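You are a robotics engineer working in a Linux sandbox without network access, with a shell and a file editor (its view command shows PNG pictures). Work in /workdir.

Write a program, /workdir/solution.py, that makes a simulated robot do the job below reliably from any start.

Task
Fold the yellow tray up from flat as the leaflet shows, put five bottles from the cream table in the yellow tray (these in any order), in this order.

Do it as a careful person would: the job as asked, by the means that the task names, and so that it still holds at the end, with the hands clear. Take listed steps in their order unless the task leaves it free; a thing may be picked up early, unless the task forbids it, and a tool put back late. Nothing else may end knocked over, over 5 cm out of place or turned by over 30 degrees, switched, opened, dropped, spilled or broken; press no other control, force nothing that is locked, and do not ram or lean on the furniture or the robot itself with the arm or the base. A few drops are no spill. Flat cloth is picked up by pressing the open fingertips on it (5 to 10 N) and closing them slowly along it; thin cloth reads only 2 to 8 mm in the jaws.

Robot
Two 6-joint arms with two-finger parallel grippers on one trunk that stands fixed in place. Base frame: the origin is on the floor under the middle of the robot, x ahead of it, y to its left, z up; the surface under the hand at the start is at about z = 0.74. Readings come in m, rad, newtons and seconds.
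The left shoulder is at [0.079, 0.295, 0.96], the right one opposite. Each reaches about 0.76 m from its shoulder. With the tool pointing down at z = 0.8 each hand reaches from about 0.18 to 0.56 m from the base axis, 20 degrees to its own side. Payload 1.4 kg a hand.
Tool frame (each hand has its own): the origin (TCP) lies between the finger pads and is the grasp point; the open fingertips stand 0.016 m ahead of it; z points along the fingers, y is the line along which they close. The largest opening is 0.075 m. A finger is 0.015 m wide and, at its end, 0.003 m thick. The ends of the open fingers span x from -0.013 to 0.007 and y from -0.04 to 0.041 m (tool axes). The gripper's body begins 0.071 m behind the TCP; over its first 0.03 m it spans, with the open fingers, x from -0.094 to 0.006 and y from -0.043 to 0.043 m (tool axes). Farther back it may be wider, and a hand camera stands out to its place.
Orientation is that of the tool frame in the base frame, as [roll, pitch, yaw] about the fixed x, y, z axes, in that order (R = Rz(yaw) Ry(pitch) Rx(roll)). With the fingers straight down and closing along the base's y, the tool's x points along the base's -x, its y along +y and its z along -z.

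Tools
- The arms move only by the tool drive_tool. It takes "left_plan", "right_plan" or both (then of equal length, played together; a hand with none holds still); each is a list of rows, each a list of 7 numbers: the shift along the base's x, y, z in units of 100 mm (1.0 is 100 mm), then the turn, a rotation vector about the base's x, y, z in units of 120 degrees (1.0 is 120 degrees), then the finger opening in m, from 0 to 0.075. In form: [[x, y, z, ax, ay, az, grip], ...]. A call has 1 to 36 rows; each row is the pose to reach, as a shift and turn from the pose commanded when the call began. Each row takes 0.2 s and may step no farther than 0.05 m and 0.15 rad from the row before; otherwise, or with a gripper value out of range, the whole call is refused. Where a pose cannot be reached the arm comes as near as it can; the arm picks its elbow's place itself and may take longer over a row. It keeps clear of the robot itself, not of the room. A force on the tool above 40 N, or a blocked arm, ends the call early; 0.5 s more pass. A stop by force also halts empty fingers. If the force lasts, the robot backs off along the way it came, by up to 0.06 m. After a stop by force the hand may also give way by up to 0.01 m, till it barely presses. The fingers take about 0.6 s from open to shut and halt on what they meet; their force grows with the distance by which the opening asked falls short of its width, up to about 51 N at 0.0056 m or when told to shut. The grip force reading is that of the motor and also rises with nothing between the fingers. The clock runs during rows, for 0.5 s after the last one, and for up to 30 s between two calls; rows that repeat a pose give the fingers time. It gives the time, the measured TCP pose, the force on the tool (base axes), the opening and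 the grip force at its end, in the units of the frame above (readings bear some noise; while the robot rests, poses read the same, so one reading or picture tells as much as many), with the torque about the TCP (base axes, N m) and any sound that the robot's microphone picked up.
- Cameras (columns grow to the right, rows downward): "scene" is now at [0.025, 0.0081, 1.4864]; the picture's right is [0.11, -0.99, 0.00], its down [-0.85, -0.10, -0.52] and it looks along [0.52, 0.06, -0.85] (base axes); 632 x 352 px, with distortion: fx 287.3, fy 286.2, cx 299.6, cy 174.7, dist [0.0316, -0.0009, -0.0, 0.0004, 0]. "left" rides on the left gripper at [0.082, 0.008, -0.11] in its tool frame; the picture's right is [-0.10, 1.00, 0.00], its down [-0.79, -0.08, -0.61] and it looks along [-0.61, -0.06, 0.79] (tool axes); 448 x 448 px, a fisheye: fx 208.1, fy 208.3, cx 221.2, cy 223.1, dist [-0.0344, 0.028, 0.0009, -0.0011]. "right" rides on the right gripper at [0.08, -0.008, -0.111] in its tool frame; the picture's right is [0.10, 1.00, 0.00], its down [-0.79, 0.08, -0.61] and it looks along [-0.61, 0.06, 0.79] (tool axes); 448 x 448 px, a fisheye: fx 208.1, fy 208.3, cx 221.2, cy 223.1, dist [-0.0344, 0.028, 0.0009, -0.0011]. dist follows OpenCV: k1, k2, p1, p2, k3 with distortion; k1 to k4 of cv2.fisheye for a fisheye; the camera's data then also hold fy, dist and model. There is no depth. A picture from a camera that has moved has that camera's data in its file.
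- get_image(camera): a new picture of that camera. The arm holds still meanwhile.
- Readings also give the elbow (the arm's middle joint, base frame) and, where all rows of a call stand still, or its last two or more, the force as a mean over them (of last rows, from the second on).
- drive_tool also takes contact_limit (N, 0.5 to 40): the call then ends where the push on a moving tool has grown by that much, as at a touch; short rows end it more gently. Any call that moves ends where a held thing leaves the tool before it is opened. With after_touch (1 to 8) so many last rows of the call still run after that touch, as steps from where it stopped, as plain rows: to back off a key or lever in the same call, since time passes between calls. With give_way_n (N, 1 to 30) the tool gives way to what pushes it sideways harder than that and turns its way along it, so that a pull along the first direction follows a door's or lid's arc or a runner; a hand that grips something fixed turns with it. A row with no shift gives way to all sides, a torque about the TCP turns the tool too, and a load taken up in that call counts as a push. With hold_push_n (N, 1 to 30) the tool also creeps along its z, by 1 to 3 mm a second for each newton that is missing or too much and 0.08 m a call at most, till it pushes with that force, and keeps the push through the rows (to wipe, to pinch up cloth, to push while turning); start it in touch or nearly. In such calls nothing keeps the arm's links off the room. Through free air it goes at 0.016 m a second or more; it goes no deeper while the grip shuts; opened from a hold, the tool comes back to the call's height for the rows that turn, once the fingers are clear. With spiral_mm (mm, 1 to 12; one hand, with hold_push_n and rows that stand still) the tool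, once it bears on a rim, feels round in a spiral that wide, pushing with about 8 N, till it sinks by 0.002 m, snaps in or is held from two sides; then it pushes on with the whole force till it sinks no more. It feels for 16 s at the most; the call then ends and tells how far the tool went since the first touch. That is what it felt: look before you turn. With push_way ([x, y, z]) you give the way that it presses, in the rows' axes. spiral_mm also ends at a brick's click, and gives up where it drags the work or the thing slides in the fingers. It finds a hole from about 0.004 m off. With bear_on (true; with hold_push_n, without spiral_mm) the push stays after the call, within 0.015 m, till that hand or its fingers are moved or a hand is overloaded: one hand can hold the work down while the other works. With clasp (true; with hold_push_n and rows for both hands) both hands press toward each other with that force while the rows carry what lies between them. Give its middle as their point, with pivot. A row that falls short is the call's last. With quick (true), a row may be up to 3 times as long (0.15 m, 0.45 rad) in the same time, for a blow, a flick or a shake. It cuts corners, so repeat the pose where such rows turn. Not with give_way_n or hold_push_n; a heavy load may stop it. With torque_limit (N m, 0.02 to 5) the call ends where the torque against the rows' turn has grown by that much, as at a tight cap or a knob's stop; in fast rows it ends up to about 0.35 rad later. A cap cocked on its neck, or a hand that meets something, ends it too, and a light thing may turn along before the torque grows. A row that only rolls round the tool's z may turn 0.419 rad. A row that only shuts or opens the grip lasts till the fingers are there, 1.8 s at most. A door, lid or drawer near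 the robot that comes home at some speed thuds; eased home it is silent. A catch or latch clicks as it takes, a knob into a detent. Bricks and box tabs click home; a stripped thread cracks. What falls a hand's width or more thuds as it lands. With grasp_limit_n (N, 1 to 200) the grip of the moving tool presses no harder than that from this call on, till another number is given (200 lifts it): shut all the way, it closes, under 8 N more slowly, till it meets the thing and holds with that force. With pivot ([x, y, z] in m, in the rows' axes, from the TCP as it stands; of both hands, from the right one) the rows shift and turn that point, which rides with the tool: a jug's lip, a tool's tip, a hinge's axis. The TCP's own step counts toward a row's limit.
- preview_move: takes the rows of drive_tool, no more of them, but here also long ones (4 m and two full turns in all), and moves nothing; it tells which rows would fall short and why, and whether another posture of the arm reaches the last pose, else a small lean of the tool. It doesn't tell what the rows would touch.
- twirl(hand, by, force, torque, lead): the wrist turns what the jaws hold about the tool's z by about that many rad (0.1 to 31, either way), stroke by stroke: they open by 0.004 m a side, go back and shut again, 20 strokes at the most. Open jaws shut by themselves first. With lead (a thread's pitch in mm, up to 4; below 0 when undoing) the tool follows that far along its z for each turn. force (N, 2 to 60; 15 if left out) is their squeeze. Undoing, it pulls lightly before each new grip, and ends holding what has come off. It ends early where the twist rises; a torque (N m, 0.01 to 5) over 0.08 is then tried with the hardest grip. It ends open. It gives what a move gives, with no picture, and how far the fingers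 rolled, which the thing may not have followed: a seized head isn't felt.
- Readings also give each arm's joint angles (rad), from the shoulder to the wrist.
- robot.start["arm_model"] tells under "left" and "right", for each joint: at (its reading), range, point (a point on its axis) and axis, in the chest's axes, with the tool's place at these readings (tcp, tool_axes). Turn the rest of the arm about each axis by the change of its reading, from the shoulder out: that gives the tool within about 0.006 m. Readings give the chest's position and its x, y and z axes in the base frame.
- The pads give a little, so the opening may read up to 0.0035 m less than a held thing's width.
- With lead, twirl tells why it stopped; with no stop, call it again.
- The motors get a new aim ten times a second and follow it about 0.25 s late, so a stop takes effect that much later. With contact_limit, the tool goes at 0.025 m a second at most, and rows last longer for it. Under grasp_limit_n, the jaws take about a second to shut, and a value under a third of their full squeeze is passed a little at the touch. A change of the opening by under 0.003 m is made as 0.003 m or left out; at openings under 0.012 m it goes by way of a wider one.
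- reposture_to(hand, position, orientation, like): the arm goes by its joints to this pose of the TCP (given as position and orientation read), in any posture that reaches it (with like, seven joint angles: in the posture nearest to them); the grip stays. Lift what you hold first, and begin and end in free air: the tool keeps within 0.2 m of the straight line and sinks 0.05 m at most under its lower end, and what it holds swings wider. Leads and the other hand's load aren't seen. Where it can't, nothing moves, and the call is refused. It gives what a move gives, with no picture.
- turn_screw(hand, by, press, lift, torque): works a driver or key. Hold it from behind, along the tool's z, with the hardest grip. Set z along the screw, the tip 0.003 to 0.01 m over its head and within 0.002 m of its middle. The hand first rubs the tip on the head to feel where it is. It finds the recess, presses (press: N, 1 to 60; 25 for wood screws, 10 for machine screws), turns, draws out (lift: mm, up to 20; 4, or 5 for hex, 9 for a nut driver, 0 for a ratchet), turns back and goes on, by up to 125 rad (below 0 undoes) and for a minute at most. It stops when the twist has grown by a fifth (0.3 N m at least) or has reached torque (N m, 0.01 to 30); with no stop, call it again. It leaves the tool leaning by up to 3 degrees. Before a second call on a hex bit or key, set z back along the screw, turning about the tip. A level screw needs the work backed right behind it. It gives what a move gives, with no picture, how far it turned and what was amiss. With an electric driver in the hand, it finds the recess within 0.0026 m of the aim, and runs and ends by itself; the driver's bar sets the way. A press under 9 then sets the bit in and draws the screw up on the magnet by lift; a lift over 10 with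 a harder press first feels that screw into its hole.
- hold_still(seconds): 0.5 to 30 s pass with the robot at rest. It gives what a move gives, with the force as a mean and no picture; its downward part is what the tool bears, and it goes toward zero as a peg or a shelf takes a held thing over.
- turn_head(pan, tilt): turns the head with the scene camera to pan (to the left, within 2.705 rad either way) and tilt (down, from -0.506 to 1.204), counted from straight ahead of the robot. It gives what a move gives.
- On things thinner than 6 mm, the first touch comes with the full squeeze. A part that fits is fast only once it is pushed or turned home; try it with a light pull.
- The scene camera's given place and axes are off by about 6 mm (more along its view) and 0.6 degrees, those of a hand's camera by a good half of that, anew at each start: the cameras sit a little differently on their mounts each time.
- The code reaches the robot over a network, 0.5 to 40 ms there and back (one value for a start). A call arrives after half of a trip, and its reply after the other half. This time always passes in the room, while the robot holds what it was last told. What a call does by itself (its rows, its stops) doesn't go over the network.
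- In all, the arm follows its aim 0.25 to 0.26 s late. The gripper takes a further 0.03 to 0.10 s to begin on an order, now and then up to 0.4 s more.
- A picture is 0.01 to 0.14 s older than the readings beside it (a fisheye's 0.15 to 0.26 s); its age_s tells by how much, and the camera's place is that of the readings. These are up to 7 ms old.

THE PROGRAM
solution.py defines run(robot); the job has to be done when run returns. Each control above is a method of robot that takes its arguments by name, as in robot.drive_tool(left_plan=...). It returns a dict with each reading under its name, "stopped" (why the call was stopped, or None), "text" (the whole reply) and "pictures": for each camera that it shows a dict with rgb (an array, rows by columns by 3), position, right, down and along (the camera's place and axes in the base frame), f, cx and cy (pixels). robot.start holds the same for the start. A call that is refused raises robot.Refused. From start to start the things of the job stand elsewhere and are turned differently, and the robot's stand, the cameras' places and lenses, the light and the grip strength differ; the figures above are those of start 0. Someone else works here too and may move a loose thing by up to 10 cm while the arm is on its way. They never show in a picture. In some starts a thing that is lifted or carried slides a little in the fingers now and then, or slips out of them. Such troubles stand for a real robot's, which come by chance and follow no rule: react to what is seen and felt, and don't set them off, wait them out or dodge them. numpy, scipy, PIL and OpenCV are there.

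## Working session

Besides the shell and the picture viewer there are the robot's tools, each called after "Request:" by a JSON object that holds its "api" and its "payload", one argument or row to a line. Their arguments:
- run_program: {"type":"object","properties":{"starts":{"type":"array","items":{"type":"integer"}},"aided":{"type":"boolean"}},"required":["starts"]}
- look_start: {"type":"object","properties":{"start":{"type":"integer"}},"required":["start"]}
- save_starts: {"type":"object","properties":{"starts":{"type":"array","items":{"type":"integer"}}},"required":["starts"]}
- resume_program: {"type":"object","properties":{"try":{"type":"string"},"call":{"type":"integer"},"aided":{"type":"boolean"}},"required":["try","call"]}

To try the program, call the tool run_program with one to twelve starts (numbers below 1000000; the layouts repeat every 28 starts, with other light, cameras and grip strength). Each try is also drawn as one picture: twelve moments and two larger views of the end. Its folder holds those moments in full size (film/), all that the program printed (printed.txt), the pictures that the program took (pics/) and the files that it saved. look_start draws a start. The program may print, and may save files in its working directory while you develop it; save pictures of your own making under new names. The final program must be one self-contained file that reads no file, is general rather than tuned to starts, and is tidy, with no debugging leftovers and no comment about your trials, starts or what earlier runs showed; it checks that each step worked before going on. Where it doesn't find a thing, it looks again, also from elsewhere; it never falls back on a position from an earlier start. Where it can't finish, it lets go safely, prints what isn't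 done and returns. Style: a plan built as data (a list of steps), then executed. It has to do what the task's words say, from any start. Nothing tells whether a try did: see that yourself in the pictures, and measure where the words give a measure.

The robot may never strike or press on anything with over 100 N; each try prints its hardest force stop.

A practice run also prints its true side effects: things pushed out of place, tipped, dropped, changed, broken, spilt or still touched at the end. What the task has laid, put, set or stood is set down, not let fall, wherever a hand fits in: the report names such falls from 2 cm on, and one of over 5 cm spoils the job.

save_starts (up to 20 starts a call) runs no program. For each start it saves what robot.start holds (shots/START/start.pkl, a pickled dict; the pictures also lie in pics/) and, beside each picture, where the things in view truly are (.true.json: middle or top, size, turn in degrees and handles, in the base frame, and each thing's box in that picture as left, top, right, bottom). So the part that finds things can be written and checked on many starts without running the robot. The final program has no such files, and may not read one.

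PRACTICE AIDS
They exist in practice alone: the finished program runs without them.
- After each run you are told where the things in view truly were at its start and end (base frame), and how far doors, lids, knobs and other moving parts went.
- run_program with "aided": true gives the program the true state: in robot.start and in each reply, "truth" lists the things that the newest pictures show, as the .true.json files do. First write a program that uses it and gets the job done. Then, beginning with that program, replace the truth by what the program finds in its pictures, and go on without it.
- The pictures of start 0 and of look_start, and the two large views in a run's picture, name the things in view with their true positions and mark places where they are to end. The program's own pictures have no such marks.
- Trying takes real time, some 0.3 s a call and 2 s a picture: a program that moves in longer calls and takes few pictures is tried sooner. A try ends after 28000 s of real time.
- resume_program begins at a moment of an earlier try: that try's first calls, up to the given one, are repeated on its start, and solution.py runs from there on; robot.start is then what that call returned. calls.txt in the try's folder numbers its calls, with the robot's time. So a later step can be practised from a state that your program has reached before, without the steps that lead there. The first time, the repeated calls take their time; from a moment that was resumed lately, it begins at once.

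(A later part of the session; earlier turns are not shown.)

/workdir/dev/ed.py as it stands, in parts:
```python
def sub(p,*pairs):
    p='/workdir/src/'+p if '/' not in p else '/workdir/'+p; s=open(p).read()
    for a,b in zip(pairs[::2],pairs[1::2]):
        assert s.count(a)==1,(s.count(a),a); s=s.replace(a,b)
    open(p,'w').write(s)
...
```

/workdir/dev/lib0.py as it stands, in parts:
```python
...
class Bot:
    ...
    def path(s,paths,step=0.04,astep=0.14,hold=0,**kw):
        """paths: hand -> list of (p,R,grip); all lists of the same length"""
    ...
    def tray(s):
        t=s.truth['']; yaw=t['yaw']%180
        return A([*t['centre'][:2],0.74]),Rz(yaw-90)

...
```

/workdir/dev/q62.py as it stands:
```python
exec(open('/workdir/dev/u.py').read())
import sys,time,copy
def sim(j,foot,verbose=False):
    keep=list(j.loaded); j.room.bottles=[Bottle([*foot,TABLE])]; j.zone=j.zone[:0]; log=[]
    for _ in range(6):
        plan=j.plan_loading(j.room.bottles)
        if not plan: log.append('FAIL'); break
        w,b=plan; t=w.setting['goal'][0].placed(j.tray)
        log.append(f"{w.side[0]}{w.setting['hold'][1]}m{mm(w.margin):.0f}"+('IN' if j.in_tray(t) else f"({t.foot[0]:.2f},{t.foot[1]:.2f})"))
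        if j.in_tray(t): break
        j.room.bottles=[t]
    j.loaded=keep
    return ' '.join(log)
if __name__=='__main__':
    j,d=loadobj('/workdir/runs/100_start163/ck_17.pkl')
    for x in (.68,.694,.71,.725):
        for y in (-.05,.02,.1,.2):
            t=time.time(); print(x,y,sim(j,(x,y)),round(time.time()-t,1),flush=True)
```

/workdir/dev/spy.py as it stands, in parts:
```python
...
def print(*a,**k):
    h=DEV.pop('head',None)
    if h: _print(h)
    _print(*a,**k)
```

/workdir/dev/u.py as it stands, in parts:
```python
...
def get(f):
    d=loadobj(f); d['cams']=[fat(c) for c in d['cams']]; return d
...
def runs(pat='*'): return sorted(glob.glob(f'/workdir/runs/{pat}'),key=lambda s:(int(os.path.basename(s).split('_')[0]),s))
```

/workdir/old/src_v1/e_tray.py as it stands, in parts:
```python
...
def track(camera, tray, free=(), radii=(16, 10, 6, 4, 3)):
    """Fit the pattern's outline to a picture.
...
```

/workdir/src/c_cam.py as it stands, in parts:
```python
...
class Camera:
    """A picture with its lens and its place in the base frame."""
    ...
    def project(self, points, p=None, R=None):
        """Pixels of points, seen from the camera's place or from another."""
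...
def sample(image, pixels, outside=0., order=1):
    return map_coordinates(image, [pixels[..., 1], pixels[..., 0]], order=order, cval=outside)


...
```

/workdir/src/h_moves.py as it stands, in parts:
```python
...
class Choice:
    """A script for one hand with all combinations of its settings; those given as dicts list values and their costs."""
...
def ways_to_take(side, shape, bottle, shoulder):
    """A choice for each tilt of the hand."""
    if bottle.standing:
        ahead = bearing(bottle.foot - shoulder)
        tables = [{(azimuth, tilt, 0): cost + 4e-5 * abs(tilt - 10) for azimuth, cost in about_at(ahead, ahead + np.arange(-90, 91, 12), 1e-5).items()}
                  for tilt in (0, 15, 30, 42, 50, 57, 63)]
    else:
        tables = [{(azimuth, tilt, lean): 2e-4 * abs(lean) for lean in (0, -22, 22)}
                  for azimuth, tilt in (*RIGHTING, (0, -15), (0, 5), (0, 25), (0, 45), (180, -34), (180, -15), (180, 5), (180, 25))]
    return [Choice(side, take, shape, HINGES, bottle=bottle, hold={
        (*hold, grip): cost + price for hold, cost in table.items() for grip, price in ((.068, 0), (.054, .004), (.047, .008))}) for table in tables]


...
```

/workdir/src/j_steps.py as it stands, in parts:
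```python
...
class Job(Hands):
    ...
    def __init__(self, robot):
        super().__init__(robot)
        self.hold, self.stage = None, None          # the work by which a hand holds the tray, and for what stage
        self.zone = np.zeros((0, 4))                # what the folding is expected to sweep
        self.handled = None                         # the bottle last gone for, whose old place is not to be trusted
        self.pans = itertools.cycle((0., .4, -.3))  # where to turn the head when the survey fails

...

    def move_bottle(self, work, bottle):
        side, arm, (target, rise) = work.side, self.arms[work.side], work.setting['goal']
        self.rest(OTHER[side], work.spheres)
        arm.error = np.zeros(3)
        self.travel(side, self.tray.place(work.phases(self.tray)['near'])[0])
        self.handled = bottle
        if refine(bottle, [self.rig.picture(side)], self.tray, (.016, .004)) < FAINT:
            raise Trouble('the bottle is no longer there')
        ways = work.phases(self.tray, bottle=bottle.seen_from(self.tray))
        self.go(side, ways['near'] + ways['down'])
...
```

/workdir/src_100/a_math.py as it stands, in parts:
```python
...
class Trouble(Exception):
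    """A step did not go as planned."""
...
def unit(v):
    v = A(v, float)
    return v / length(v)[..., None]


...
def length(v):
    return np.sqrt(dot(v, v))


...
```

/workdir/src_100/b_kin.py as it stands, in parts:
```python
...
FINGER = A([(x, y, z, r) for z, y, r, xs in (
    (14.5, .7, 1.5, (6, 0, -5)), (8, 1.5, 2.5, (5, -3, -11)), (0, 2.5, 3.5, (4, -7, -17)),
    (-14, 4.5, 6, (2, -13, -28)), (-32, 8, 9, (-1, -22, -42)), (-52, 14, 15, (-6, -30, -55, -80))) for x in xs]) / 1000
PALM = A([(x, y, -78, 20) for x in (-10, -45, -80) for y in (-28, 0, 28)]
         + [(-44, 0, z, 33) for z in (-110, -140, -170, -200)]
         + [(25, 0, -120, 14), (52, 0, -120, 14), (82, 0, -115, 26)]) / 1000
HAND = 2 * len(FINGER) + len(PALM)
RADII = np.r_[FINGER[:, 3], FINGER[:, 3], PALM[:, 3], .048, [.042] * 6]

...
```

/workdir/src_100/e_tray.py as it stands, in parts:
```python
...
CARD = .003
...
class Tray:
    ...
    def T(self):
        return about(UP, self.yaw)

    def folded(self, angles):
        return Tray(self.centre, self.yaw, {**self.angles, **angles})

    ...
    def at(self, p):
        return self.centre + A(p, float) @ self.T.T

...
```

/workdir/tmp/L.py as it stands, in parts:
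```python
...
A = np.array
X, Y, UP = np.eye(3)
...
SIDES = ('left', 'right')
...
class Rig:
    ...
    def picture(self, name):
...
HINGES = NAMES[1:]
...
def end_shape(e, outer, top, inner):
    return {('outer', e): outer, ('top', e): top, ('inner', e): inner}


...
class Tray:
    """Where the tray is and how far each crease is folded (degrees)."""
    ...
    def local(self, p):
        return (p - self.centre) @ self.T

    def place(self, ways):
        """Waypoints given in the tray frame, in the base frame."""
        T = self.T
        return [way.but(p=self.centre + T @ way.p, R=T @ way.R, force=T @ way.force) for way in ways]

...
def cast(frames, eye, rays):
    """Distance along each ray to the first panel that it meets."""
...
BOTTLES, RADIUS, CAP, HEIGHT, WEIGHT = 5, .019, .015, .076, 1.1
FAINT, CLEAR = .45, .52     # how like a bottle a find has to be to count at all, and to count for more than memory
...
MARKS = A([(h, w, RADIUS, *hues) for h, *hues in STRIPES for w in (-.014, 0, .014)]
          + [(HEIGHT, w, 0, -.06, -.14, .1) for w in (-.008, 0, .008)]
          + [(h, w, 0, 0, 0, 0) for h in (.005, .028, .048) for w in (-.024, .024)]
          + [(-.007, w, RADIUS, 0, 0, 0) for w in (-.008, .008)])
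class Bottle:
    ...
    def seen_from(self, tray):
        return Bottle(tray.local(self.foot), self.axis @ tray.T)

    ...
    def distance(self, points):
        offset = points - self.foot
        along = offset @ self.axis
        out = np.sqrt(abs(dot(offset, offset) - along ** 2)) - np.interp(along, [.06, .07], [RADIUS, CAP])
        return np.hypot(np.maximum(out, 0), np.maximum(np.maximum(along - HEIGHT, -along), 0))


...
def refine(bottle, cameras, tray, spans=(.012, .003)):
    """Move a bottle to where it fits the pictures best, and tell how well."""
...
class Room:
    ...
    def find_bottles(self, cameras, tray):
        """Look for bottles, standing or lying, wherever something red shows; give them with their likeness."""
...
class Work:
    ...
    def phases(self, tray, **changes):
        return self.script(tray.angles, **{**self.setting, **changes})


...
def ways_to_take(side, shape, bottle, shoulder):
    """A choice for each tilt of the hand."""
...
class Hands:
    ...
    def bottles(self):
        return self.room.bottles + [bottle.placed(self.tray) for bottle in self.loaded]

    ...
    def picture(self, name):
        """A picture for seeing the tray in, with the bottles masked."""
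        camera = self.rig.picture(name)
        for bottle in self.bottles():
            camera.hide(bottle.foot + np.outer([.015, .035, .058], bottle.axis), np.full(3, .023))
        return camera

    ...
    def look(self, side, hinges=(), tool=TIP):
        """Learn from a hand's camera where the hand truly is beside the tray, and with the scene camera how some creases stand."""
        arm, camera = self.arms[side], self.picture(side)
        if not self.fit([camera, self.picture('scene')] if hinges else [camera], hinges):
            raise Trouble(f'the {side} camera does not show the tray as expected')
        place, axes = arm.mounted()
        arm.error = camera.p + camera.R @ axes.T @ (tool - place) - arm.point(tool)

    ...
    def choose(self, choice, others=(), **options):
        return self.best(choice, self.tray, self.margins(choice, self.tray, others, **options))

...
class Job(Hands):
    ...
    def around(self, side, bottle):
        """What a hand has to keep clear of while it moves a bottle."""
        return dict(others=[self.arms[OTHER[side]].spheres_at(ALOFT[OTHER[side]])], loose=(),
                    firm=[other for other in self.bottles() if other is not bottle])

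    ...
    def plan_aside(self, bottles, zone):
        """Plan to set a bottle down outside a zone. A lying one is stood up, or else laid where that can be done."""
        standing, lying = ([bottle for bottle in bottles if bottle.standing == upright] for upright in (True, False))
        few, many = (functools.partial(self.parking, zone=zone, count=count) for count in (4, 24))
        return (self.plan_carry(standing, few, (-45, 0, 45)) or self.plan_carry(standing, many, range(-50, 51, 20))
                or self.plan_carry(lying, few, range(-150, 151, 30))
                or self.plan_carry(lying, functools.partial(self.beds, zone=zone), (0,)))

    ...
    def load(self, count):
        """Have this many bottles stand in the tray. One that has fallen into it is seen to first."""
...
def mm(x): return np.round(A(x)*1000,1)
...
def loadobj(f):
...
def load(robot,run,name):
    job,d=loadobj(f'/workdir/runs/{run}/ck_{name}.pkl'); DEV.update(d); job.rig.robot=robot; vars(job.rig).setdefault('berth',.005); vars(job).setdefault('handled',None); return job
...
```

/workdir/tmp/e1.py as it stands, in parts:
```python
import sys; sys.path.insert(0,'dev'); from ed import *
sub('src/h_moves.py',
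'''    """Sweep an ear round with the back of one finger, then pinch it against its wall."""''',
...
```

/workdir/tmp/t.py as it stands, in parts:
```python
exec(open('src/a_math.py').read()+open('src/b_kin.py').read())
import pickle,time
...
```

View /workdir/tmp/m.png

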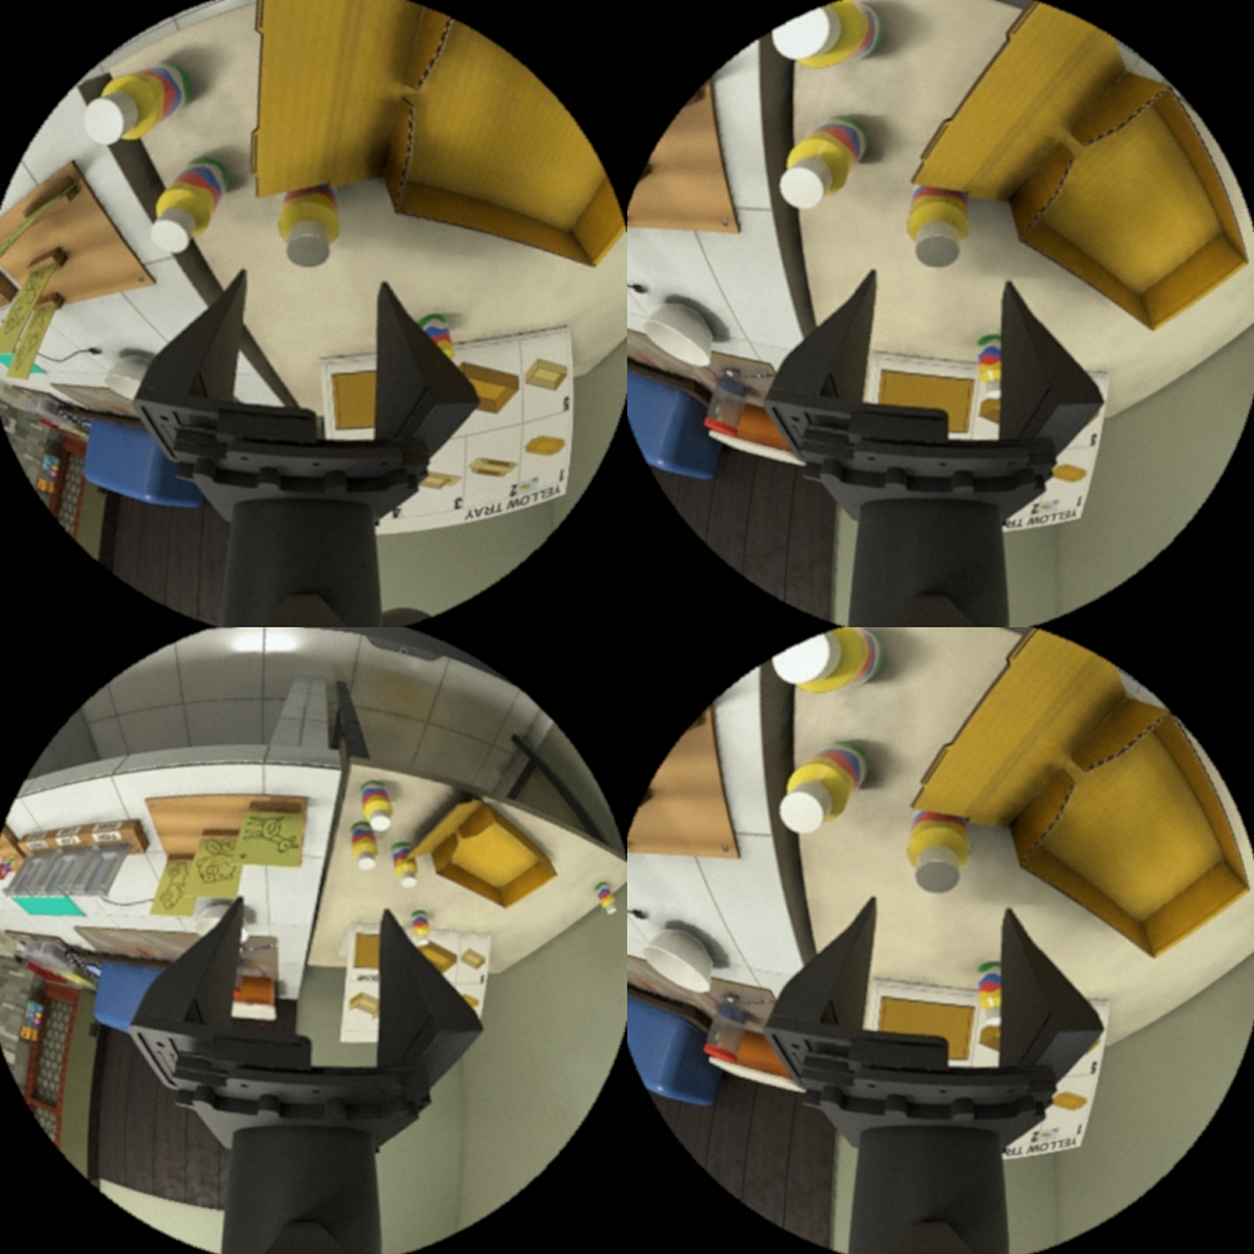

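```bash
cd /workdir && grep -n "def cast" -A16 src/*.py | cut -c1-200; grep -n "handled" src/*.py dev/h.py dev/spy.py; sed -n 1,60p src/d_rig.py; sed -n 150,350p src/j_steps.py
```

```text
src/e_tray.py:135:def cast(frames, eye, rays):
src/e_tray.py-136-    """Distance along each ray to the first panel that it meets."""
src/e_tray.py-137-    nearest = np.full(len(rays), np.inf)
src/e_tray.py-138-    for (*_, outline), R, t in zip(PANELS.values(), *frames):
src/e_tray.py-139-        o, d = (eye - t) @ R, rays @ R
src/e_tray.py-140-        reach = (CARD * (o[2] > CARD / 2) - o[2]) / np.where(abs(d[:, 2]) < 1e-9, 1e-9, d[:, 2])
src/e_tray.py-141-        rel = (o[:2] + d[:, :2] * reach[:, None])[:, None] - outline
src/e_tray.py-142-        edge = np.roll(outline, -1, 0) - outline
src/e_tray.py-143-        turns = edge[:, 0] * rel[..., 1] - edge[:, 1] * rel[..., 0]
src/e_tray.py-144-        hit = (reach > 0) & ((turns >= 0).all(1) | (turns <= 0).all(1))
src/e_tray.py-145-        nearest[hit] = np.minimum(nearest, reach)[hit]
src/e_tray.py-146-    return nearest
src/e_tray.py-147-
src/j_steps.py:29:        self.handled = None                         # the bottle last gone for, whose old place is not to be trusted
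src/j_steps.py:95:                  if known is not self.handled and all(bottle.distance(known.middle) > .01 for bottle in found)}
src/j_steps.py:507:        self.handled = bottle
dev/h.py:55:    job,d=loadobj(f'/workdir/runs/{run}/ck_{name}.pkl'); DEV.update(d); job.rig.robot=robot; vars(job.rig).setdefault('berth',.005); vars(job).setdefault('handled',None); return job

# ---------------------------------------------------------------- moving the soft arms

OPEN = .075
TIP = A([0, 0, .016])
STIFFNESS = A([80., 80, 80, 10, 10, 10])                # N m / rad
FRICTION = A([.005, .015, .008, .012, .010, .007])      # rad by which a joint trails its command
STRAIN = .14                                            # rad; a joint that is held off by much more counts as blocked
NO_FORCE = np.zeros(3)


class Way:
    """A waypoint: where a point of the tool is to be, the force that it exerts there, and the creases' angles by then."""

    def __init__(self, p, R, grip, force=NO_FORCE, tool=TIP, rows=1, shape=None):
        self.p, self.R, self.grip, self.force = A(p, float), R, grip, A(force, float)
        self.tool, self.rows, self.shape = tool, rows, shape or {}

    @property
    def tcp(self):
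        return self.p - self.R @ self.tool

    def but(self, shift=0, **changes):
        return Way(**{**vars(self), 'p': self.p + shift, **changes})


def trace(start, ways, step=.03, turn_step=.1):
    """TCP places, axes, openings, forces and tool points along straight lines through the waypoints."""
    rows = []
    tcp, R, grip, force = start.tcp, start.R, start.grip, start.force
    for way in ways:
        first, spin = tcp + R @ way.tool, rotvec(way.R @ R.T)
        count = max(way.rows, math.ceil(max(np.linalg.norm(way.p - first) / step, np.linalg.norm(spin) / turn_step) - .05))
        for f in np.arange(1, count + 1) / count:
            axes = turn(spin * f) @ R
            rows.append((first + (way.p - first) * f - axes @ way.tool, axes, grip + (way.grip - grip) * f,
                         force + (way.force - force) * f, way.tool))
        tcp, R, grip, force, _ = rows[-1]
    return [A(column) for column in zip(*rows)]


class Arm:
    """One arm: its readings, its goal, and what the hand camera has taught about its errors."""

    def __init__(self, side, start):
        self.side, self.sign = side, 1 if side == 'left' else -1
        self.chain = Chain(start['arm_model'][side], A(start['chest position']), A(start['chest axes']))
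        self.read = self.goal = self.order = self.chain.at
        self.grip = self.width = start[side + '_grip_width']
        self.force, self.heading = NO_FORCE, np.zeros(6)
        self.offset, self.play, self.friction = np.zeros(6), np.full(6, .005), FRICTION
        self.mount, self.mount_shift, self.mount_turn = None, np.zeros(3), np.zeros(3)
        self.error, self.doubt = np.zeros(3), A([.02] * 3 + [.07] * 3)
        self.in_step = True

    def joints(self):
        return self.read + self.offset - self.play * self.heading

    def pose(self):
        return self.chain.fk(self.joints())[:2]
    def play(self, work, *phases, step=.012, **options):
        ways = work.phases(self.tray)
        self.go(work.side, sum((ways[phase] for phase in phases), []), step, **options)

    def steady(self, stage):
        """Have the hand that does not work in this stage hold the near wall, with the tray where the other can work."""
        if self.stage == stage:
            return
        e = 1 if stage == -1 else -1
        stations, grip, ahead = None, None, work_ahead(self.tray.angles, stage)
        if self.hold and self.hold.side == HAND_AT[e]:
            hold = Choice(self.hold.side, clamp, self.tray.angles, **self.hold.setting)
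            stations, grip, _ = self.placing(self.tray, hold, ahead, self.room.bottles)
        if grip and grip.margin > .002:
            self.slide(grip, stations)
        else:
            if self.hold:
                self.inspect()
            hold = ways_to_clamp(self.tray.angles, e)
            if self.choose(hold).margin < .003:
                self.fetch(ways_to_clamp(self.tray.angles, -e), [hold, *ahead])
                self.inspect()
            self.fetch(hold, ahead)
        self.stage = stage

    def fetch(self, hold, ahead):
        """Take hold of the near wall and slide the tray to where the work ahead can be done."""
        def plan(firm):
            stations, grip, works = self.placing(self.tray, hold, ahead, firm)
            if grip is None or grip.margin < -.004:
                raise Trouble('no place was found to work on the tray')
            return (grip, stations), swept([grip, *works], stations)

        grip, stations = self.cleared(plan)
        self.take_hold(grip)
        self.slide(grip, stations)

    def slide(self, grip, stations):
        """Slide the tray along some stations, and once more if the pictures show it off the last."""
        arm, goal = self.arms[grip.side], stations[-1]
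        for _ in range(2):
            here = stations[0]
            if length(goal.centre - here.centre) < .006 and abs(goal.yaw - here.yaw) < 3:
                return
            held = arm.aim().but(p=here.local(arm.aim().p), R=here.T.T @ arm.aim().R, force=NO_FORCE)
            ways = [station.place([held.but(UP * .003)])[0] for station in stations]
            self.rest(OTHER[grip.side], [arm.spheres_at(way) for way in ways])
            self.rig.move(grip.side, [ways[0].but(rows=2), *ways[1:], ways[-1].but(-UP * .003, rows=2),
                                      ways[-1].but(-UP * .003, force=-10 * UP, rows=3)], .012, .06)
            self.tray = goal.folded(self.tray.angles)
            if not self.fit([self.picture('scene'), self.picture(OTHER[grip.side])]):
                raise Trouble('the tray did not follow the hand')
            stations = [self.tray, goal]

    def take_hold(self, work):
        self.approach(work)
        self.play(work, 'near', 'straddle')
        self.play(work, 'pinch', grasp_limit_n=200)
        if not .001 < self.arms[work.side].width < .005:
            raise Trouble('the near wall is not between the fingers')
        self.rig.move(work.side, [self.arms[work.side].aim().but(force=-12 * UP, rows=2)])
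        self.hold = work

    # ---- folding

    def crease_near_wall(self):
        """Pin the blank where it lies with one hand and crease the near wall with the other."""
        shape = self.tray.angles
        if shape['wall', -1] >= CREASED:
            return

        def plan(firm):
            plans = []
            for e in (1, -1):
                works = [self.choose(choice, firm=firm) for choice in ways_to_crease(shape, -1, e)]
                other = np.concatenate([work.spheres[::3] for work in works])
                works.append(self.choose(ways_to_pin({**shape, ('wall', -1): 80}, -1, e), other, firm=firm))
                plans.append((min(work.merit for work in works) + .003 * (shape['ear', -1, e] > 11), e, works))
            _, e, works = max(plans, key=lambda plan: plan[0])
            return (e, works[-1]), swept(works, [self.tray])

        if not len(self.zone):
            self.forecast()
        e, work = self.cleared(plan)
        self.approach(work)
        self.play(work, 'near', 'press')
        self.hold = work
        self.crease(-1, e)
        self.inspect()

    def crease_far_wall(self):
        if self.tray.angles['wall', 1] < CREASED:
            self.steady('wall')
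            self.crease(1, 1)

    def crease(self, s, e):
        """Raise an ear off the table and swing its wall up by it, until the wall stays up far enough to be clamped."""
        wall, ear = ('wall', s), ('ear', s, e)
        for _ in range(9):
            shape = self.tray.angles
            if shape[wall] >= CREASED:
                return
            if shape[ear] < 11 and shape[wall] < 14:
                work = self.begin(ways_to_flick(shape, s, e))
                self.land(work.side, work.phases(self.tray)['land'][0])
                self.play(work, 'lift', step=.02)
            else:
                work = self.begin(ways_to_stroke(shape, s, e))
                phases = work.phases(self.tray)
                self.go(work.side, phases['near'] + phases['scoop'] + phases['pinch'], .008, grasp_limit_n=200)
                if not .001 < self.arms[work.side].width < .006:
                    raise Trouble('the ear is not between the fingers')
                self.go(work.side, phases['swing'])
                self.rig.wait(20 if 55 < work.setting['top'] < 85 else 2)
                self.go(work.side, phases['leave'])
            self.look(work.side, [wall, ear])
        raise Trouble('the wall does not stay up')

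    def stand_far_wall(self):
        """Bend the far wall as far beyond the upright as it goes, and give its crease time to set."""
        wall, ear = ('wall', 1), ('ear', 1, 1)
        for _ in range(2):
            if self.tray.angles[wall] >= UPRIGHT[wall] - 3 or self.tray.angles[ear] > TURNED_IN:
                return
            self.steady('wall')
            work = self.begin(ways_to_overfold(self.tray.angles, 1))
            self.play(work, 'near', 'straddle')
            self.play(work, 'pinch')
            if not .001 < self.arms[work.side].width < .009:
                raise Trouble('the far wall is not between the fingers')
            phases = work.phases(self.tray, depth=np.clip(self.where(work.side)[2], .009, .03))
            self.go(work.side, phases['swing'])
            self.rig.wait(30)
            self.go(work.side, phases['leave'])
            self.look(work.side, [wall, ear])
        if self.tray.angles[wall] < STANDING:
            raise Trouble('the far wall does not stand')

    def turn_ear_in(self, s, e):
        ear = 'ear', s, e
        if self.tray.angles[ear] > TURNED_IN:
            return
        self.steady(e)
        work = self.begin(ways_to_fold_ear(self.tray.angles, s, e))
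        phases = work.phases(self.tray)
        self.go(work.side, phases['near'] + phases['sweep'])
        self.go(work.side, phases['pinch'] + phases['leave'])
        self.look(work.side, [ear])
        if self.tray.angles[ear] <= TURNED_IN:
            raise Trouble('the ear sprang back')

    def lift_flap(self, e):
        if self.tray.angles['outer', e] + self.tray.angles['top', e] > LIFTED:
            return
        self.steady(e)
        work = self.begin(ways_at_flap(raise_flap, self.tray.angles, e))
        self.play(work, 'near', 'wait')
        held = self.arms[self.hold.side].aim()
        eased = held.but(force=NO_FORCE)
        self.rig.move(self.hold.side, [eased.but(rows=2), eased.but(UP * .028, rows=4)])
        self.play(work, 'slip')
        self.rig.move(self.hold.side, [eased.but(rows=4), held.but(rows=3)])
        self.play(work, 'bend', 'leave')
        self.look(work.side, [('outer', e)])
        if self.tray.angles['outer', e] <= LIFTED:
            raise Trouble('the end flap stayed down')

    def close_end(self, e):
        """Roll the flap over the ears and click its tabs into the floor."""
        if ('inner', e) in self.locked:
            return
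        self.steady(e)
        self.rig.clicked = False
        try:
            for _ in range(3):
                self.snap(self.begin(ways_at_flap(latch, self.tray.angles, e)) if self.tray.rolled(e) else self.roll(e))
                if self.is_ajar(e):
                    self.press_down(e)
                    self.is_ajar(e)
                if self.rig.clicked:
                    return
            raise Trouble('the tabs did not click home')
        finally:
            if self.rig.clicked:
                held = {hinge for hinge in HINGES if hinge[0] == 'wall' or hinge[-1] == e}
                self.tray.angles.update({**dict.fromkeys(held, 90), **end_shape(e, 90, 82, 97)})
                self.locked, self.unsure = self.locked | held, self.unsure - held

    def is_ajar(self, e):
        """Whether an end has neither clicked nor, as the cameras show it, sprung open."""
        if self.rig.clicked:
            return False
        self.look(HAND_AT[e], [('outer', e)])
        return self.tray.rolled(e)

    def level_end(self, e):
        """Press a latched end down, so that its tabs sit deep in their slots."""
        if self.tray.angles['top', e] < 90:
            if self.hold:
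                self.inspect()
            self.press_down(e)
```

```bash
cd /workdir && cp -r src src_103 && python3 - <<'E'
import sys; sys.path.insert(0,'dev')
from ed import *
sub('src/b_kin.py',"HAND = 2 * len(FINGER) + len(PALM)\n","LENS = PALM[-1, :3]\nHAND = 2 * len(FINGER) + len(PALM)\n")
sub('src/h_moves.py','''    """A choice for each tilt of the hand."""''','''    """A choice for each tilt of the hand. Holds from which the tray screens the bottle from the hand's camera cost more."""''',
'''    return [Choice(side, take, shape, HINGES, bottle=bottle, hold={
        (*hold, grip): cost + price for hold, cost in table.items() for grip, price in ((.068, 0), (.054, .004), (.047, .008))}) for table in tables]
''','''    choices = [Choice(side, take, shape, HINGES, bottle=bottle, hold={
        (*hold, grip): cost + price for hold, cost in table.items() for grip, price in ((.068, 0), (.054, .004), (.047, .008))}) for table in tables]
    frames, stripes = Tray(np.zeros(3), 0, shape).frames(), bottle.foot + bottle.axis * .012
    for choice in choices:
        sight = choice.p[:, 0] + choice.R[:, 0] @ LENS - stripes
        choice.costs += .005 * (cast(frames, stripes, unit(sight)) < length(sight))
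    return choices
''')
sub('src/j_steps.py',
'''        self.pans = itertools''','''        self.missed = []                            # bottles that were gone for and not seen from close by
        self.pans = itertools''',
'''    def move_bottle(self, work, bottle):
''','''    def pin_down(self, side, bottle):
        """Place a bottle by a close look. One that this misses, though it was since found there anew, is just screened."""
        close, self.handled = Bottle(bottle.foot, bottle.axis), bottle
        if refine(close, [self.rig.picture(side)], self.tray, (.016, .004)) >= FAINT:
            bottle.foot, bottle.axis = close.foot, close.axis
        elif all(missed.distance(bottle.middle) > 0 for missed in self.missed):
            self.missed.append(bottle)
            raise Trouble('the bottle is no longer there')

    def move_bottle(self, work, bottle):
''',
'''        self.handled = bottle
        if refine(bottle, [self.rig.picture(side)], self.tray, (.016, .004)) < FAINT:
            raise Trouble('the bottle is no longer there')
''','''        self.pin_down(side, bottle)
''')
sub('dev/h.py',"vars(job).setdefault('handled',None);","vars(job).setdefault('handled',None); vars(job).setdefault('missed',[]);")
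E
./mk3.sh dev/z3.py; cat dev/spy.py | cut -c1-220; python3 dev/q62.py 2>&1 | grep -v Deprec; grep -n "def length" -A3 src/a_math.py
```

```text
# ---- dev tracing
def est(j,keys=None): return ' '.join(k[0][0]+''.join('+' if v>0 else '-' for v in k[1:])+'=%.0f'%v for k,v in j.tray.angles.items() if (k in keys if keys else abs(v)>.7))
def wrapm(cls,name,after):
    f=getattr(cls,name)
    def g(s,*a,**k):
        r=f(s,*a,**k); after(s,r,*a,**k); return r
    g.__name__=name; setattr(cls,name,g)
def sw(w): return '%s %s %s m%d'%(w.side,w.script.__name__,{k:(int(v) if abs(v)>=1 else round(float(v),3)) if np.isscalar(v) else (v[0].foot.round(3).tolist(),'S' if v[0].standing else 'L%d'%bearing(v[0].axis),v[1]) if k
_track=track
def track(*a,**k):
    r=_track(*a,**k); DEV['agree']=r.tolist(); return r
_fit=Hands.fit
def fit(j,cams,hinges=()):
    hinges=list(hinges); c0=j.tray.centre; y0=j.tray.yaw; DEV['pics']+=1
    DEV['hinges']=hinges
    if DEV.get('keep') or hinges: keep(j,cams,'%03d'%DEV['calls'])
    r=_fit(j,cams,hinges)
    if not r and not(DEV.get('keep') or hinges): keep(j,cams,'%03d'%DEV['calls'])
    ag=A(DEV['agree']).sum(0)
    if hinges or not r or DEV.get('loud') or ag[1]<.7*ag[0]: print('  fit',DEV['calls'],'OK' if r else 'FAIL',DEV['agree'],'moved',mm(j.tray.centre-c0)[:2],'%.1f'%(j.tray.yaw-y0),est(j,hinges) if hinges else '','|',(' '.
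    return r
Hands.fit=fit
_app=Job.approach
def approach(j,w): print(' >',DEV['calls'],sw(w)); _app(j,w)
Job.approach=approach
_mb=Job.move_bottle
def move_bottle(j,w,b):
    print(' >',DEV['calls'],sw(w),b.foot[:2].round(3),'' if b.standing else 'LYING'); _mb(j,w,b)
Job.move_bottle=move_bottle
def _go(j,r,side,ways,*a,**k):
    if DEV.get('loud'):
        w=ways[-1]; arm=j.arms[side]; print('   go',DEV['calls'],'lag',mm(j.where(side,w.tool)-w.p),'f',np.round(arm.felt(w.tool)@j.tray.T,1),'w',arm.width,tang())
wrapm(Hands,'go',_go)
wrapm(Hands,'land',lambda j,r,side,way:print('  landed',mm(j.where(side,way.tool)-way.p)))
wrapm(Hands,'placing',lambda j,r,*a:print('  place (%.2f %.2f %.0f) -> (%.2f %.2f %.0f) margin %.0f'%(*r[0][0].centre[:2],r[0][0].yaw,*r[0][-1].centre[:2],r[0][-1].yaw,r[1].margin*1000 if r[1] else -99)))
wrapm(Room,'find_bottles',lambda s,r,*a:print('  bottles',[b.foot[:2].round(2).tolist()+([] if b.standing else ['L']) for b in r]))
_real_run=run
wrapm(Job,'count_bottles',lambda j,r,*a:print('  loaded',[mm(b.foot[:2]).round().tolist() for b in j.loaded]) if j.loaded else 0)
def steps(j,first=0,last=99,tries=None):
    mish=[0]*len(PLAN); again=False; DEV.setdefault('ck',0)
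    while max(mish)<(tries or DEV.get('tries',TRIES)):
        i=0
        try:
            if again: j.recover()
            for i,(name,f,args) in enumerate(PLAN):
                if first<=i<=last:
                    c=DEV['calls']; buf=io.StringIO()
                    DEV['head']='## %d %s t=%s'%(i,name,DEV.get('time')); getattr(j,f.__name__)(*args)
                    if DEV['calls']>c: save(str(i)+('_%d'%DEV['calls'] if os.path.exists(f'ck_{i}.pkl') else ''),j)
            print('ALL DONE t',DEV.get('time'),'mishaps',sum(mish)); return
        except (Trouble,j.rig.robot.Refused) as t:
            print('!! TROUBLE',i,'call',DEV['calls'],t,'|',est(j) if j.tray else '','|',tang(1) if DEV['truth'] else ''); mish[i]+=1; again=True; first=0
    print('GAVE UP'); j.let_go()
_print=print
def print(*a,**k):
    h=DEV.pop('head',None)
    if h: _print(h)
    _print(*a,**k)
0.68 -0.05 r50m8(0.44,-0.13) l30m-1IN 1.6
0.68 0.02 r57m2(0.42,-0.09) l30m-1IN 1.8
0.68 0.1 l50m6(0.38,-0.03) l15m4IN 2.2
0.68 0.2 l50m8(0.54,0.33) l15m4IN 1.1
0.694 -0.05 r57m2(0.44,-0.13) l30m-1IN 1.7
0.694 0.02 r63m-2(0.44,-0.13) l30m-1IN 1.6
0.694 0.1 l50m7(0.48,0.35) l15m4IN 1.3
0.694 0.2 l50m8(0.54,0.33) l15m4IN 1.5
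0.71 -0.05 r57m2(0.44,-0.13) l30m-1IN 1.7
0.71 0.02 r63m-4(0.44,-0.13) l30m-1IN 2.0
0.71 0.1 l57m2(0.48,0.35) l15m4IN 1.3
0.71 0.2 l50m6(0.54,0.33) l15m4IN 1.3
0.725 -0.05 r63m-2(0.44,-0.13) l30m-1IN 1.3
0.725 0.02 l63m-2(0.44,-0.13) l30m-1IN 1.7
0.725 0.1 l57m2(0.48,0.35) l15m4IN 0.8
0.725 0.2 l50m6(0.48,0.35) l15m4IN 0.9
72:def length(v):
73-    return np.sqrt(dot(v, v))
74-
75-
```

```bash
cd /workdir && cat > dev/q64.py <<'E'
exec(open('/workdir/dev/u.py').read())
j,d=loadobj('/workdir/runs/100_start163/ck_11.pkl')
print(j.tray.angles)
j.hold=None
j.tray=Tray([.447+.008,.091,.74],-17,{**j.tray.angles,**end_shape(-1,37,1,1)})
j.room.bottles=[Bottle([x+.008,y,.74]) for x,y in((.439,.485),(.377,-.169),(.455,-.167),(.485,-.09),(.682,.025))]
b=j.room.bottles[3]; own=b.seen_from(j.tray)
for side in SIDES:
    for ch in ways_to_take(side,j.tray.angles,own,j.tray.local(j.arms[side].chain.points[0])):
        w=j.choose(ch,**j.around(side,b)); print(side,np.round(w.setting['hold'],3),mm(w.margin),mm(w.cost))
w,_=j.plan_aside([b],A([[*b.middle,.04]])); print(w.side,w.setting,w.margin,w.cost)
near=j.tray.place(w.phases(j.tray)['near'])[0]; eye=near.tcp+near.R@LENS; line=b.foot+UP*.025-eye
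print('covered',cast(j.tray.frames(),eye,unit(line)[None]),length(line))
E
python3 dev/q64.py 2>&1 | grep -v Deprec
```

```text
{('wall', 1): 90, ('ear', 1, 1): 90, ('ear', 1, -1): np.float64(84.0), ('wall', -1): 90, ('ear', -1, 1): 90, ('ear', -1, -1): np.float64(92.0), ('outer', 1): 90, ('top', 1): 90, ('inner', 1): 90, ('outer', -1): np.float64(40.542744260248995), ('top', -1): 0.0, ('inner', -1): 0.0}
left [64.988  0.     0.     0.068] -70.7 1.3
left [-19.012  15.      0.      0.068] -47.2 0.3
left [ 4.988 30.     0.     0.068] 3.8 1.1
left [28.988 42.     0.     0.047] 1.0 14.8
left [-67.012  50.      0.      0.068] -4.6 2.0
left [28.988 57.     0.     0.047] -3.6 10.4
left [28.988 63.     0.     0.047] -2.8 10.7
right [-11.129   0.      0.      0.068] 2.6 0.9
right [12.871 15.     0.     0.068] 7.5 0.5
right [ 0.871 30.     0.     0.068] 1.7 1.2
right [72.871 42.     0.     0.068] -2.6 1.6
right [72.871 50.     0.     0.068] -4.7 1.9
right [24.871 57.     0.     0.054] -5.9 6.1
right [72.871 63.     0.     0.068] -7.2 2.4
right {'bottle': <__main__.Bottle object at 0x7f43851158d0>, 'hold': (np.float64(12.871018056202175), 15, 0, 0.068), 'goal': (<__main__.Bottle object at 0x7f4384d5da30>, 0.075), 'heading': 0} 0.007103515913585822 0.00407930982750219
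covered [inf] 0.21144537305412173
```

```bash
cd /workdir && sed -n 26,53p dev/h.py | cut -c1-260; grep -l "find_bottles" dev/q*.py | tail -5; ls runs | sed 's/_.*//' | uniq -c | tail -15; du -sh runs; df -h . | tail -1
```

```text
TN={('wall',1):'front wall',('wall',-1):'back wall'}
for _e,_s in((1,'right'),(-1,'left')): TN.update({('ear',1,_e):_s+' front ear',('ear',-1,_e):_s+' back ear',('outer',_e):_s+' outer wall',('top',_e):_s+' wall top',('inner',_e):_s+' inner wall'})
DEV=dict(calls=0,truth={},bottles=[],pics=0,quiet=False)
class Spy:
    def __init__(s,r): s.r=r; s.start=r.start; s.take(r.start)
    def take(s,r):
        for t in r.get('truth',[]):
            if t['name']!='bottle': DEV['truth'][t['name'].replace('yellow tray','').strip()]=t
        if 'truth' in r: DEV['bottles']=[t for t in r['truth'] if t['name']=='bottle']
    def __getattr__(s,n):
        f=getattr(s.r,n)
        if not callable(f) or n=='Refused': return f
        def g(**k):
            r=f(**k); DEV['calls']+=1; s.take(r); DEV['time']=r.get('time',DEV.get('time'))
            extra=[l for l in r['text'].split('\n') if not l.startswith(('left_','right_','chest','head','time','left joints','right joints','stops so far'))]
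            if extra and n!='get_image': print('   note:',DEV['calls'],[e[:260] for e in extra])
            return r
        return g
def truth():
    m=-1 if '' in DEV['truth'] and DEV['truth']['']['yaw']%360>180 else 1
    return {k:DEV['truth'].get(TN[(k[0],*(m*x for x in k[1:]))],{}).get('now',0.) for k in TN}
def truetray():
    t=DEV['truth']['']; return Tray([*t['centre'][:2],.74],t['yaw']%180-90)
def tang(full=False):
    t=truth(); old=DEV.setdefault('shown',{}); ks=[k for k,v in t.items() if (abs(v)>.7 if full else abs(v-old.get(k,0))>1.5)]; old.update({k:t[k] for k in ks})
    return ' '.join(k[0][0]+''.join('+' if v>0 else '-' for v in k[1:])+'=%.0f'%t[k] for k in ks)
def save(name,job):
    r=job.rig.robot; job.rig.robot=None; dumpobj((job,dict(DEV)),f'ck_{name}.pkl'); job.rig.robot=r; print('CHECKPOINT',name,'call',DEV['calls'])
dev/q50.py
dev/q51.py
      1 089
      1 090
     12 091
     12 092
      1 093
     12 094
     12 095
      1 096
      1 097
     12 098
     12 099
     12 100
      1 101
      1 102
     12 103
14G	runs
/dev/vda        252G   16G   66G  19% /
```

```bash
cd /workdir && cat dev/q51.py; cat dev/q50.py
```

```text
exec(open('/workdir/dev/u.py').read())
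import copy
T=[];Em=[];Ph=[]
for r in runs('09[1-8]*'):
    fs=sorted(glob.glob(r+'/x_*.pkl'))
    n=0
    for f in fs[::-1]:
        if int(f[-7:-4])<250 or os.path.getsize(f)<1.9e6: continue
        d=get(f)
        if len(d['cams'])<3 or min(d['truth'][('inner',1)],d['truth'][('inner',-1)])<70: continue
        t=d['all']['']; tt=Tray([*t['centre'][:2],.74],t['yaw']%180-90)
        tray=d['tray'].folded({}); track(tray,d['cams'])
        own=[tt.local(A(b['centre'])) for b in d['bottles']]
        ins=[o for o in own if abs(o[0])<.069 and abs(o[1])<.113 and o[2]>.035]
        if not ins: continue
        s=[refine(Bottle([*o[:2],CARD]).placed(tray),d['cams'],tray,(.006,)) for o in ins]
        e=[refine(Bottle([v,u,CARD]).placed(tray),d['cams'],tray,(.006,)) for v,u in SPOTS if all(np.hypot(o[0]-v,o[1]-u)>.035 for o in own)]
        room=d['room']; room.find_bottles(d['cams'],tray)
        ph=[(round(float(refine(copy.copy(b),d['cams'],tray,(.002,))),2),b.standing,mm(tray.local(b.middle))[:2].tolist()) for b in room.bottles if all(np.linalg.norm(tray.local(b.middle)-o)>.02 for o in own)]
        print(f[14:],np.round(s,2),'empty',np.round(e,2),'found',len(room.bottles),'phantom',ph,flush=True)
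        T+=s;Em+=e
        n+=1
        if n>=3: break
print(np.percentile(T,[0,1,5,25,50]),np.percentile(Em,[50,90,100]) if Em else 0)
exec(open('/workdir/dev/u.py').read())
d=get('/workdir/runs/098_start121/x_346.pkl')
for b in d['bottles']: print(np.round(b['centre'],3), mm(d['tray'].local(A(b['centre']))))
for b in d['room'].bottles: print('known',b.foot,b.axis)
ims=[]
for c in d['cams']:
    im=c.rgb[:,:,::-1].copy()
    if not c.fisheye:
        x0,y0=np.clip(c.project(d['tray'].centre).astype(int)-60,0,[432,232]); im=cv2.resize(im[y0:y0+120,x0:x0+120],(448,448),interpolation=cv2.INTER_CUBIC)
    ims.append(im)
tile(ims,3,1.3)
room=d['room']; room.find_bottles(d['cams'],d['tray'])
for b in room.bottles: print('found',mm(d['tray'].local(b.middle)),b.axis,likeness(d['cams'],d['tray'],b.foot[None],b.axis[None]))
for b in d['bottles']:
    f=A([*b['centre'][:2],.743]); print(mm(d['tray'].local(f)),[likeness([c],d['tray'],f[None],UP[None]) for c in d['cams']],likeness(d['cams'],d['tray'],f[None],UP[None]))
```

```bash
cd /workdir && python3 - <<'E'
import sys; sys.path.insert(0,'dev')
from ed import *
sub('src/e_tray.py','''    """Distance along each ray to the first panel that it meets."""''','''    """Distance along each ray, from one eye or each from its own, to the first panel that it meets."""''',
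"reach = (CARD * (o[2] > CARD / 2) - o[2]) /","reach = (CARD * (o[..., 2] > CARD / 2) - o[..., 2]) /",
"rel = (o[:2] + d","rel = (o[..., :2] + d")
sub('src/h_moves.py','''        sight = choice.p[:, 0] + choice.R[:, 0] @ LENS - stripes
        choice.costs += .005 * (cast(frames, stripes, unit(sight)) < length(sight))
''','''        eyes = choice.p[:, 0] + choice.R[:, 0] @ LENS
        sight = stripes + RADIUS * unit(np.cross(np.cross(bottle.axis, eyes - stripes), bottle.axis)) - eyes
        choice.costs += .005 * (cast(frames, eyes, unit(sight)) < length(sight))
''')
E
./mk3.sh dev/z3.py; python3 dev/q64.py 2>&1 | grep -v Deprec
cat > dev/q65.py <<'E'
exec(open('/workdir/dev/u.py').read())
import time
old=likeness
def new(cameras, tray, feet, axes):
    total, weights = 0, .02
    for camera in cameras:
        side = unit(np.cross(axes, camera.p - feet))
        height, offset, radius = MARKS.T[:3, :, None]
        points = (feet[:, None] + axes[:, None] * height + side[:, None] * offset
                  + np.cross(side, axes)[:, None] * np.sqrt(np.maximum(radius ** 2 - offset ** 2, 0)))
        pixels, lines = camera.project(points), points - camera.p
        clear = cast(tray.frames(), camera.p, unit(lines).reshape(-1, 3)).reshape(len(feet), -1) > length(lines) - .01
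        shown = ((1 - sample(camera.hidden, pixels, 1, 0)) * clear)[..., None] + 1e-9
        seen, model = (shown * (hues - (shown * hues).sum(1, keepdims=True) / shown.sum(1, keepdims=True))
                       for hues in (np.stack([sample(hue, pixels) for hue in camera.hues], -1), MARKS[:, 3:]))
        weight = shown.mean((1, 2)) ** 4 * np.minimum(.3 / length(lines).mean(1), 2) ** 3
        total = total + weight * (seen * model).sum((1, 2)) / np.sqrt(((seen ** 2).sum((1, 2)) + .1) * ((model ** 2).sum((1, 2)) + .1))
        weights = weights + weight
    return total / weights
if __name__=='__main__':
  S={0:[],1:[]}; P={0:[],1:[]}
  for r in runs(sys.argv[1]):
    fs=[f for f in sorted(glob.glob(r+'/x_*.pkl')) if os.path.getsize(f)>1.9e6 and int(f[-7:-4])>60]
    for f in fs[-1:]+fs[1:-1:2][-2:]:
        d=get(f)
        if len(d['cams'])<3 or not d['all']: continue
        tray=d['tray'].folded({}); track(tray,d['cams']); room=d['room']; out=[]
        t=d['all']['']; tt=Tray([*t['centre'][:2],.74],t['yaw']%180-90)
        real=[tray.at(tt.local(A(b['centre']))) for b in d['bottles']]+[b.middle for b in room.bottles]
        for k,fn in enumerate((old,new)):
            globals()['likeness']=fn; t0=time.time()
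            found=room.find_bottles(d['cams'],tray)
            ok=[round(float(s),2) for b,s in found.items() if min([length(b.middle-p) for p in real],default=1)<.025]
            ph=[(round(float(s),2),b.standing,mm(tray.local(b.middle))[:2].round().tolist()) for b,s in found.items() if min([length(b.middle-p) for p in real],default=1)>=.025]
            S[k]+=ok; P[k]+=ph; out.append((ok,ph,round(time.time()-t0,1)))
        if len(out[0][0])!=len(out[1][0]) or out[0][1] or out[1][1]: print(f[14:],out,flush=True)
  for k in (0,1): print(len(S[k]),np.percentile(S[k],[0,1,5,25,50]),len(P[k]))
E
timeout 550 python3 dev/q65.py '100*' 2>&1 | grep -v Deprec
```

```text
{('wall', 1): 90, ('ear', 1, 1): 90, ('ear', 1, -1): np.float64(84.0), ('wall', -1): 90, ('ear', -1, 1): 90, ('ear', -1, -1): np.float64(92.0), ('outer', 1): 90, ('top', 1): 90, ('inner', 1): 90, ('outer', -1): np.float64(40.542744260248995), ('top', -1): 0.0, ('inner', -1): 0.0}
left [64.988  0.     0.     0.068] -70.7 1.3
left [-19.012  15.      0.      0.068] -47.2 5.3
left [ 4.988 30.     0.     0.068] 3.8 6.1
left [28.988 42.     0.     0.047] 1.0 9.8
left [28.988 50.     0.     0.047] -2.3 10.1
left [28.988 57.     0.     0.047] -3.6 10.4
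left [28.988 63.     0.     0.047] -2.8 10.7
right [-11.129   0.      0.      0.068] 2.6 5.9
right [12.871 15.     0.     0.068] 7.5 5.5
right [36.871 30.     0.     0.068] 1.0 0.9
right [72.871 42.     0.     0.068] -2.6 1.6
right [72.871 50.     0.     0.068] -4.7 1.9
right [24.871 57.     0.     0.054] -5.9 6.1
right [72.871 63.     0.     0.068] -7.2 2.4
right {'bottle': <__main__.Bottle object at 0x7f480cab17f0>, 'hold': (np.float64(12.871018056202175), 15, 0, 0.068), 'goal': (<__main__.Bottle object at 0x7f480c6fd8b0>, 0.075), 'heading': 0} 0.007103515913585822 0.009079309827502189
covered [inf] 0.21144537305412173
100_start163/x_422.pkl [([0.77, 0.61, 0.49], [], 1.6), ([0.78, 0.67, 0.57, 0.53], [], 7.6)]
100_start163/x_419.pkl [([0.68, 0.61, 0.49], [], 1.5), ([0.69, 0.67, 0.56, 0.53], [], 7.2)]
162 [0.49   0.4961 0.53   0.6225 0.84  ] 0
164 [0.52   0.5263 0.56   0.67   0.85  ] 0
```

```bash
cd /workdir && cat > dev/q66.py <<'E'
exec(open('/workdir/dev/q65.py').read().split("if __name__")[0])
from PIL import Image
for n in ('343','349','355','361'):
    p=f'/workdir/runs/103_start191/pics/{n}_right'
    d=json.load(open(p+'.json')); d['rgb']=A(Image.open(p+'.png').convert('RGB'))
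    c=Camera(d)
    tray=Tray([.447,.091,.74],-17,{**dict.fromkeys(HINGES,90),**end_shape(-1,36.5,1,1)})
    r=track(tray,[c],radii=(30,22,16,12,8,6,4,3,3,3))
    t0=Tray([.447,.091,.74],-17)
    out=[]
    for fn in (old,new):
        globals()['likeness']=fn
        b=Bottle(tray.at(t0.local(A([.485,-.09,.74])))); f0=b.foot.copy()
        s=refine(b,[c],tray,(.016,.004)); out.append((round(float(s),2),mm(b.foot-f0)))
    print(n,r.tolist(),out)
E
python3 dev/q66.py 2>&1 | grep -v Deprec; timeout 500 python3 dev/q65.py '09[58]*' 2>&1 | grep -v Deprec
```

```text
343 [[97, 67]] [(0.44, array([2.1, 0.8, 0. ])), (0.84, array([0.4, 1. , 0. ]))]
349 [[166, 127]] [(0.43, array([ 1.4, -0.6, -0. ])), (0.77, array([-0.6, -0.5, -0. ]))]
355 [[167, 127]] [(0.43, array([ 1.2, -0.5,  0. ])), (0.77, array([-0.6, -0.5, -0. ]))]
361 [[164, 125]] [(0.43, array([ 1.2, -0.7, -0. ])), (0.77, array([-0.7, -0.4, -0. ]))]
095_start59/x_349.pkl [([0.65, 0.63, 0.56], [], 1.2), ([0.7, 0.67, 0.64, 0.5], [], 6.8)]
095_start90/x_361.pkl [([0.59, 0.59, 0.5], [], 0.8), ([0.67, 0.61, 0.59, 0.47], [], 5.4)]
098_start121/x_370.pkl [([0.73, 0.62, 0.58, 0.56], [(0.45, np.True_, [57.0, 4.0])], 1.4), ([0.74, 0.67, 0.63, 0.63, 0.46], [], 5.3)]
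098_start121/x_358.pkl [([0.73, 0.62, 0.57, 0.57], [], 0.8), ([0.74, 0.67, 0.63, 0.63, 0.46], [], 4.2)]
098_start121/x_367.pkl [([0.73, 0.62, 0.58, 0.56], [], 0.9), ([0.74, 0.67, 0.63, 0.63, 0.46], [], 6.6)]
098_start122/x_347.pkl [([0.64, 0.58, 0.55], [], 0.9), ([0.71, 0.67, 0.6, 0.45], [], 5.6)]
```

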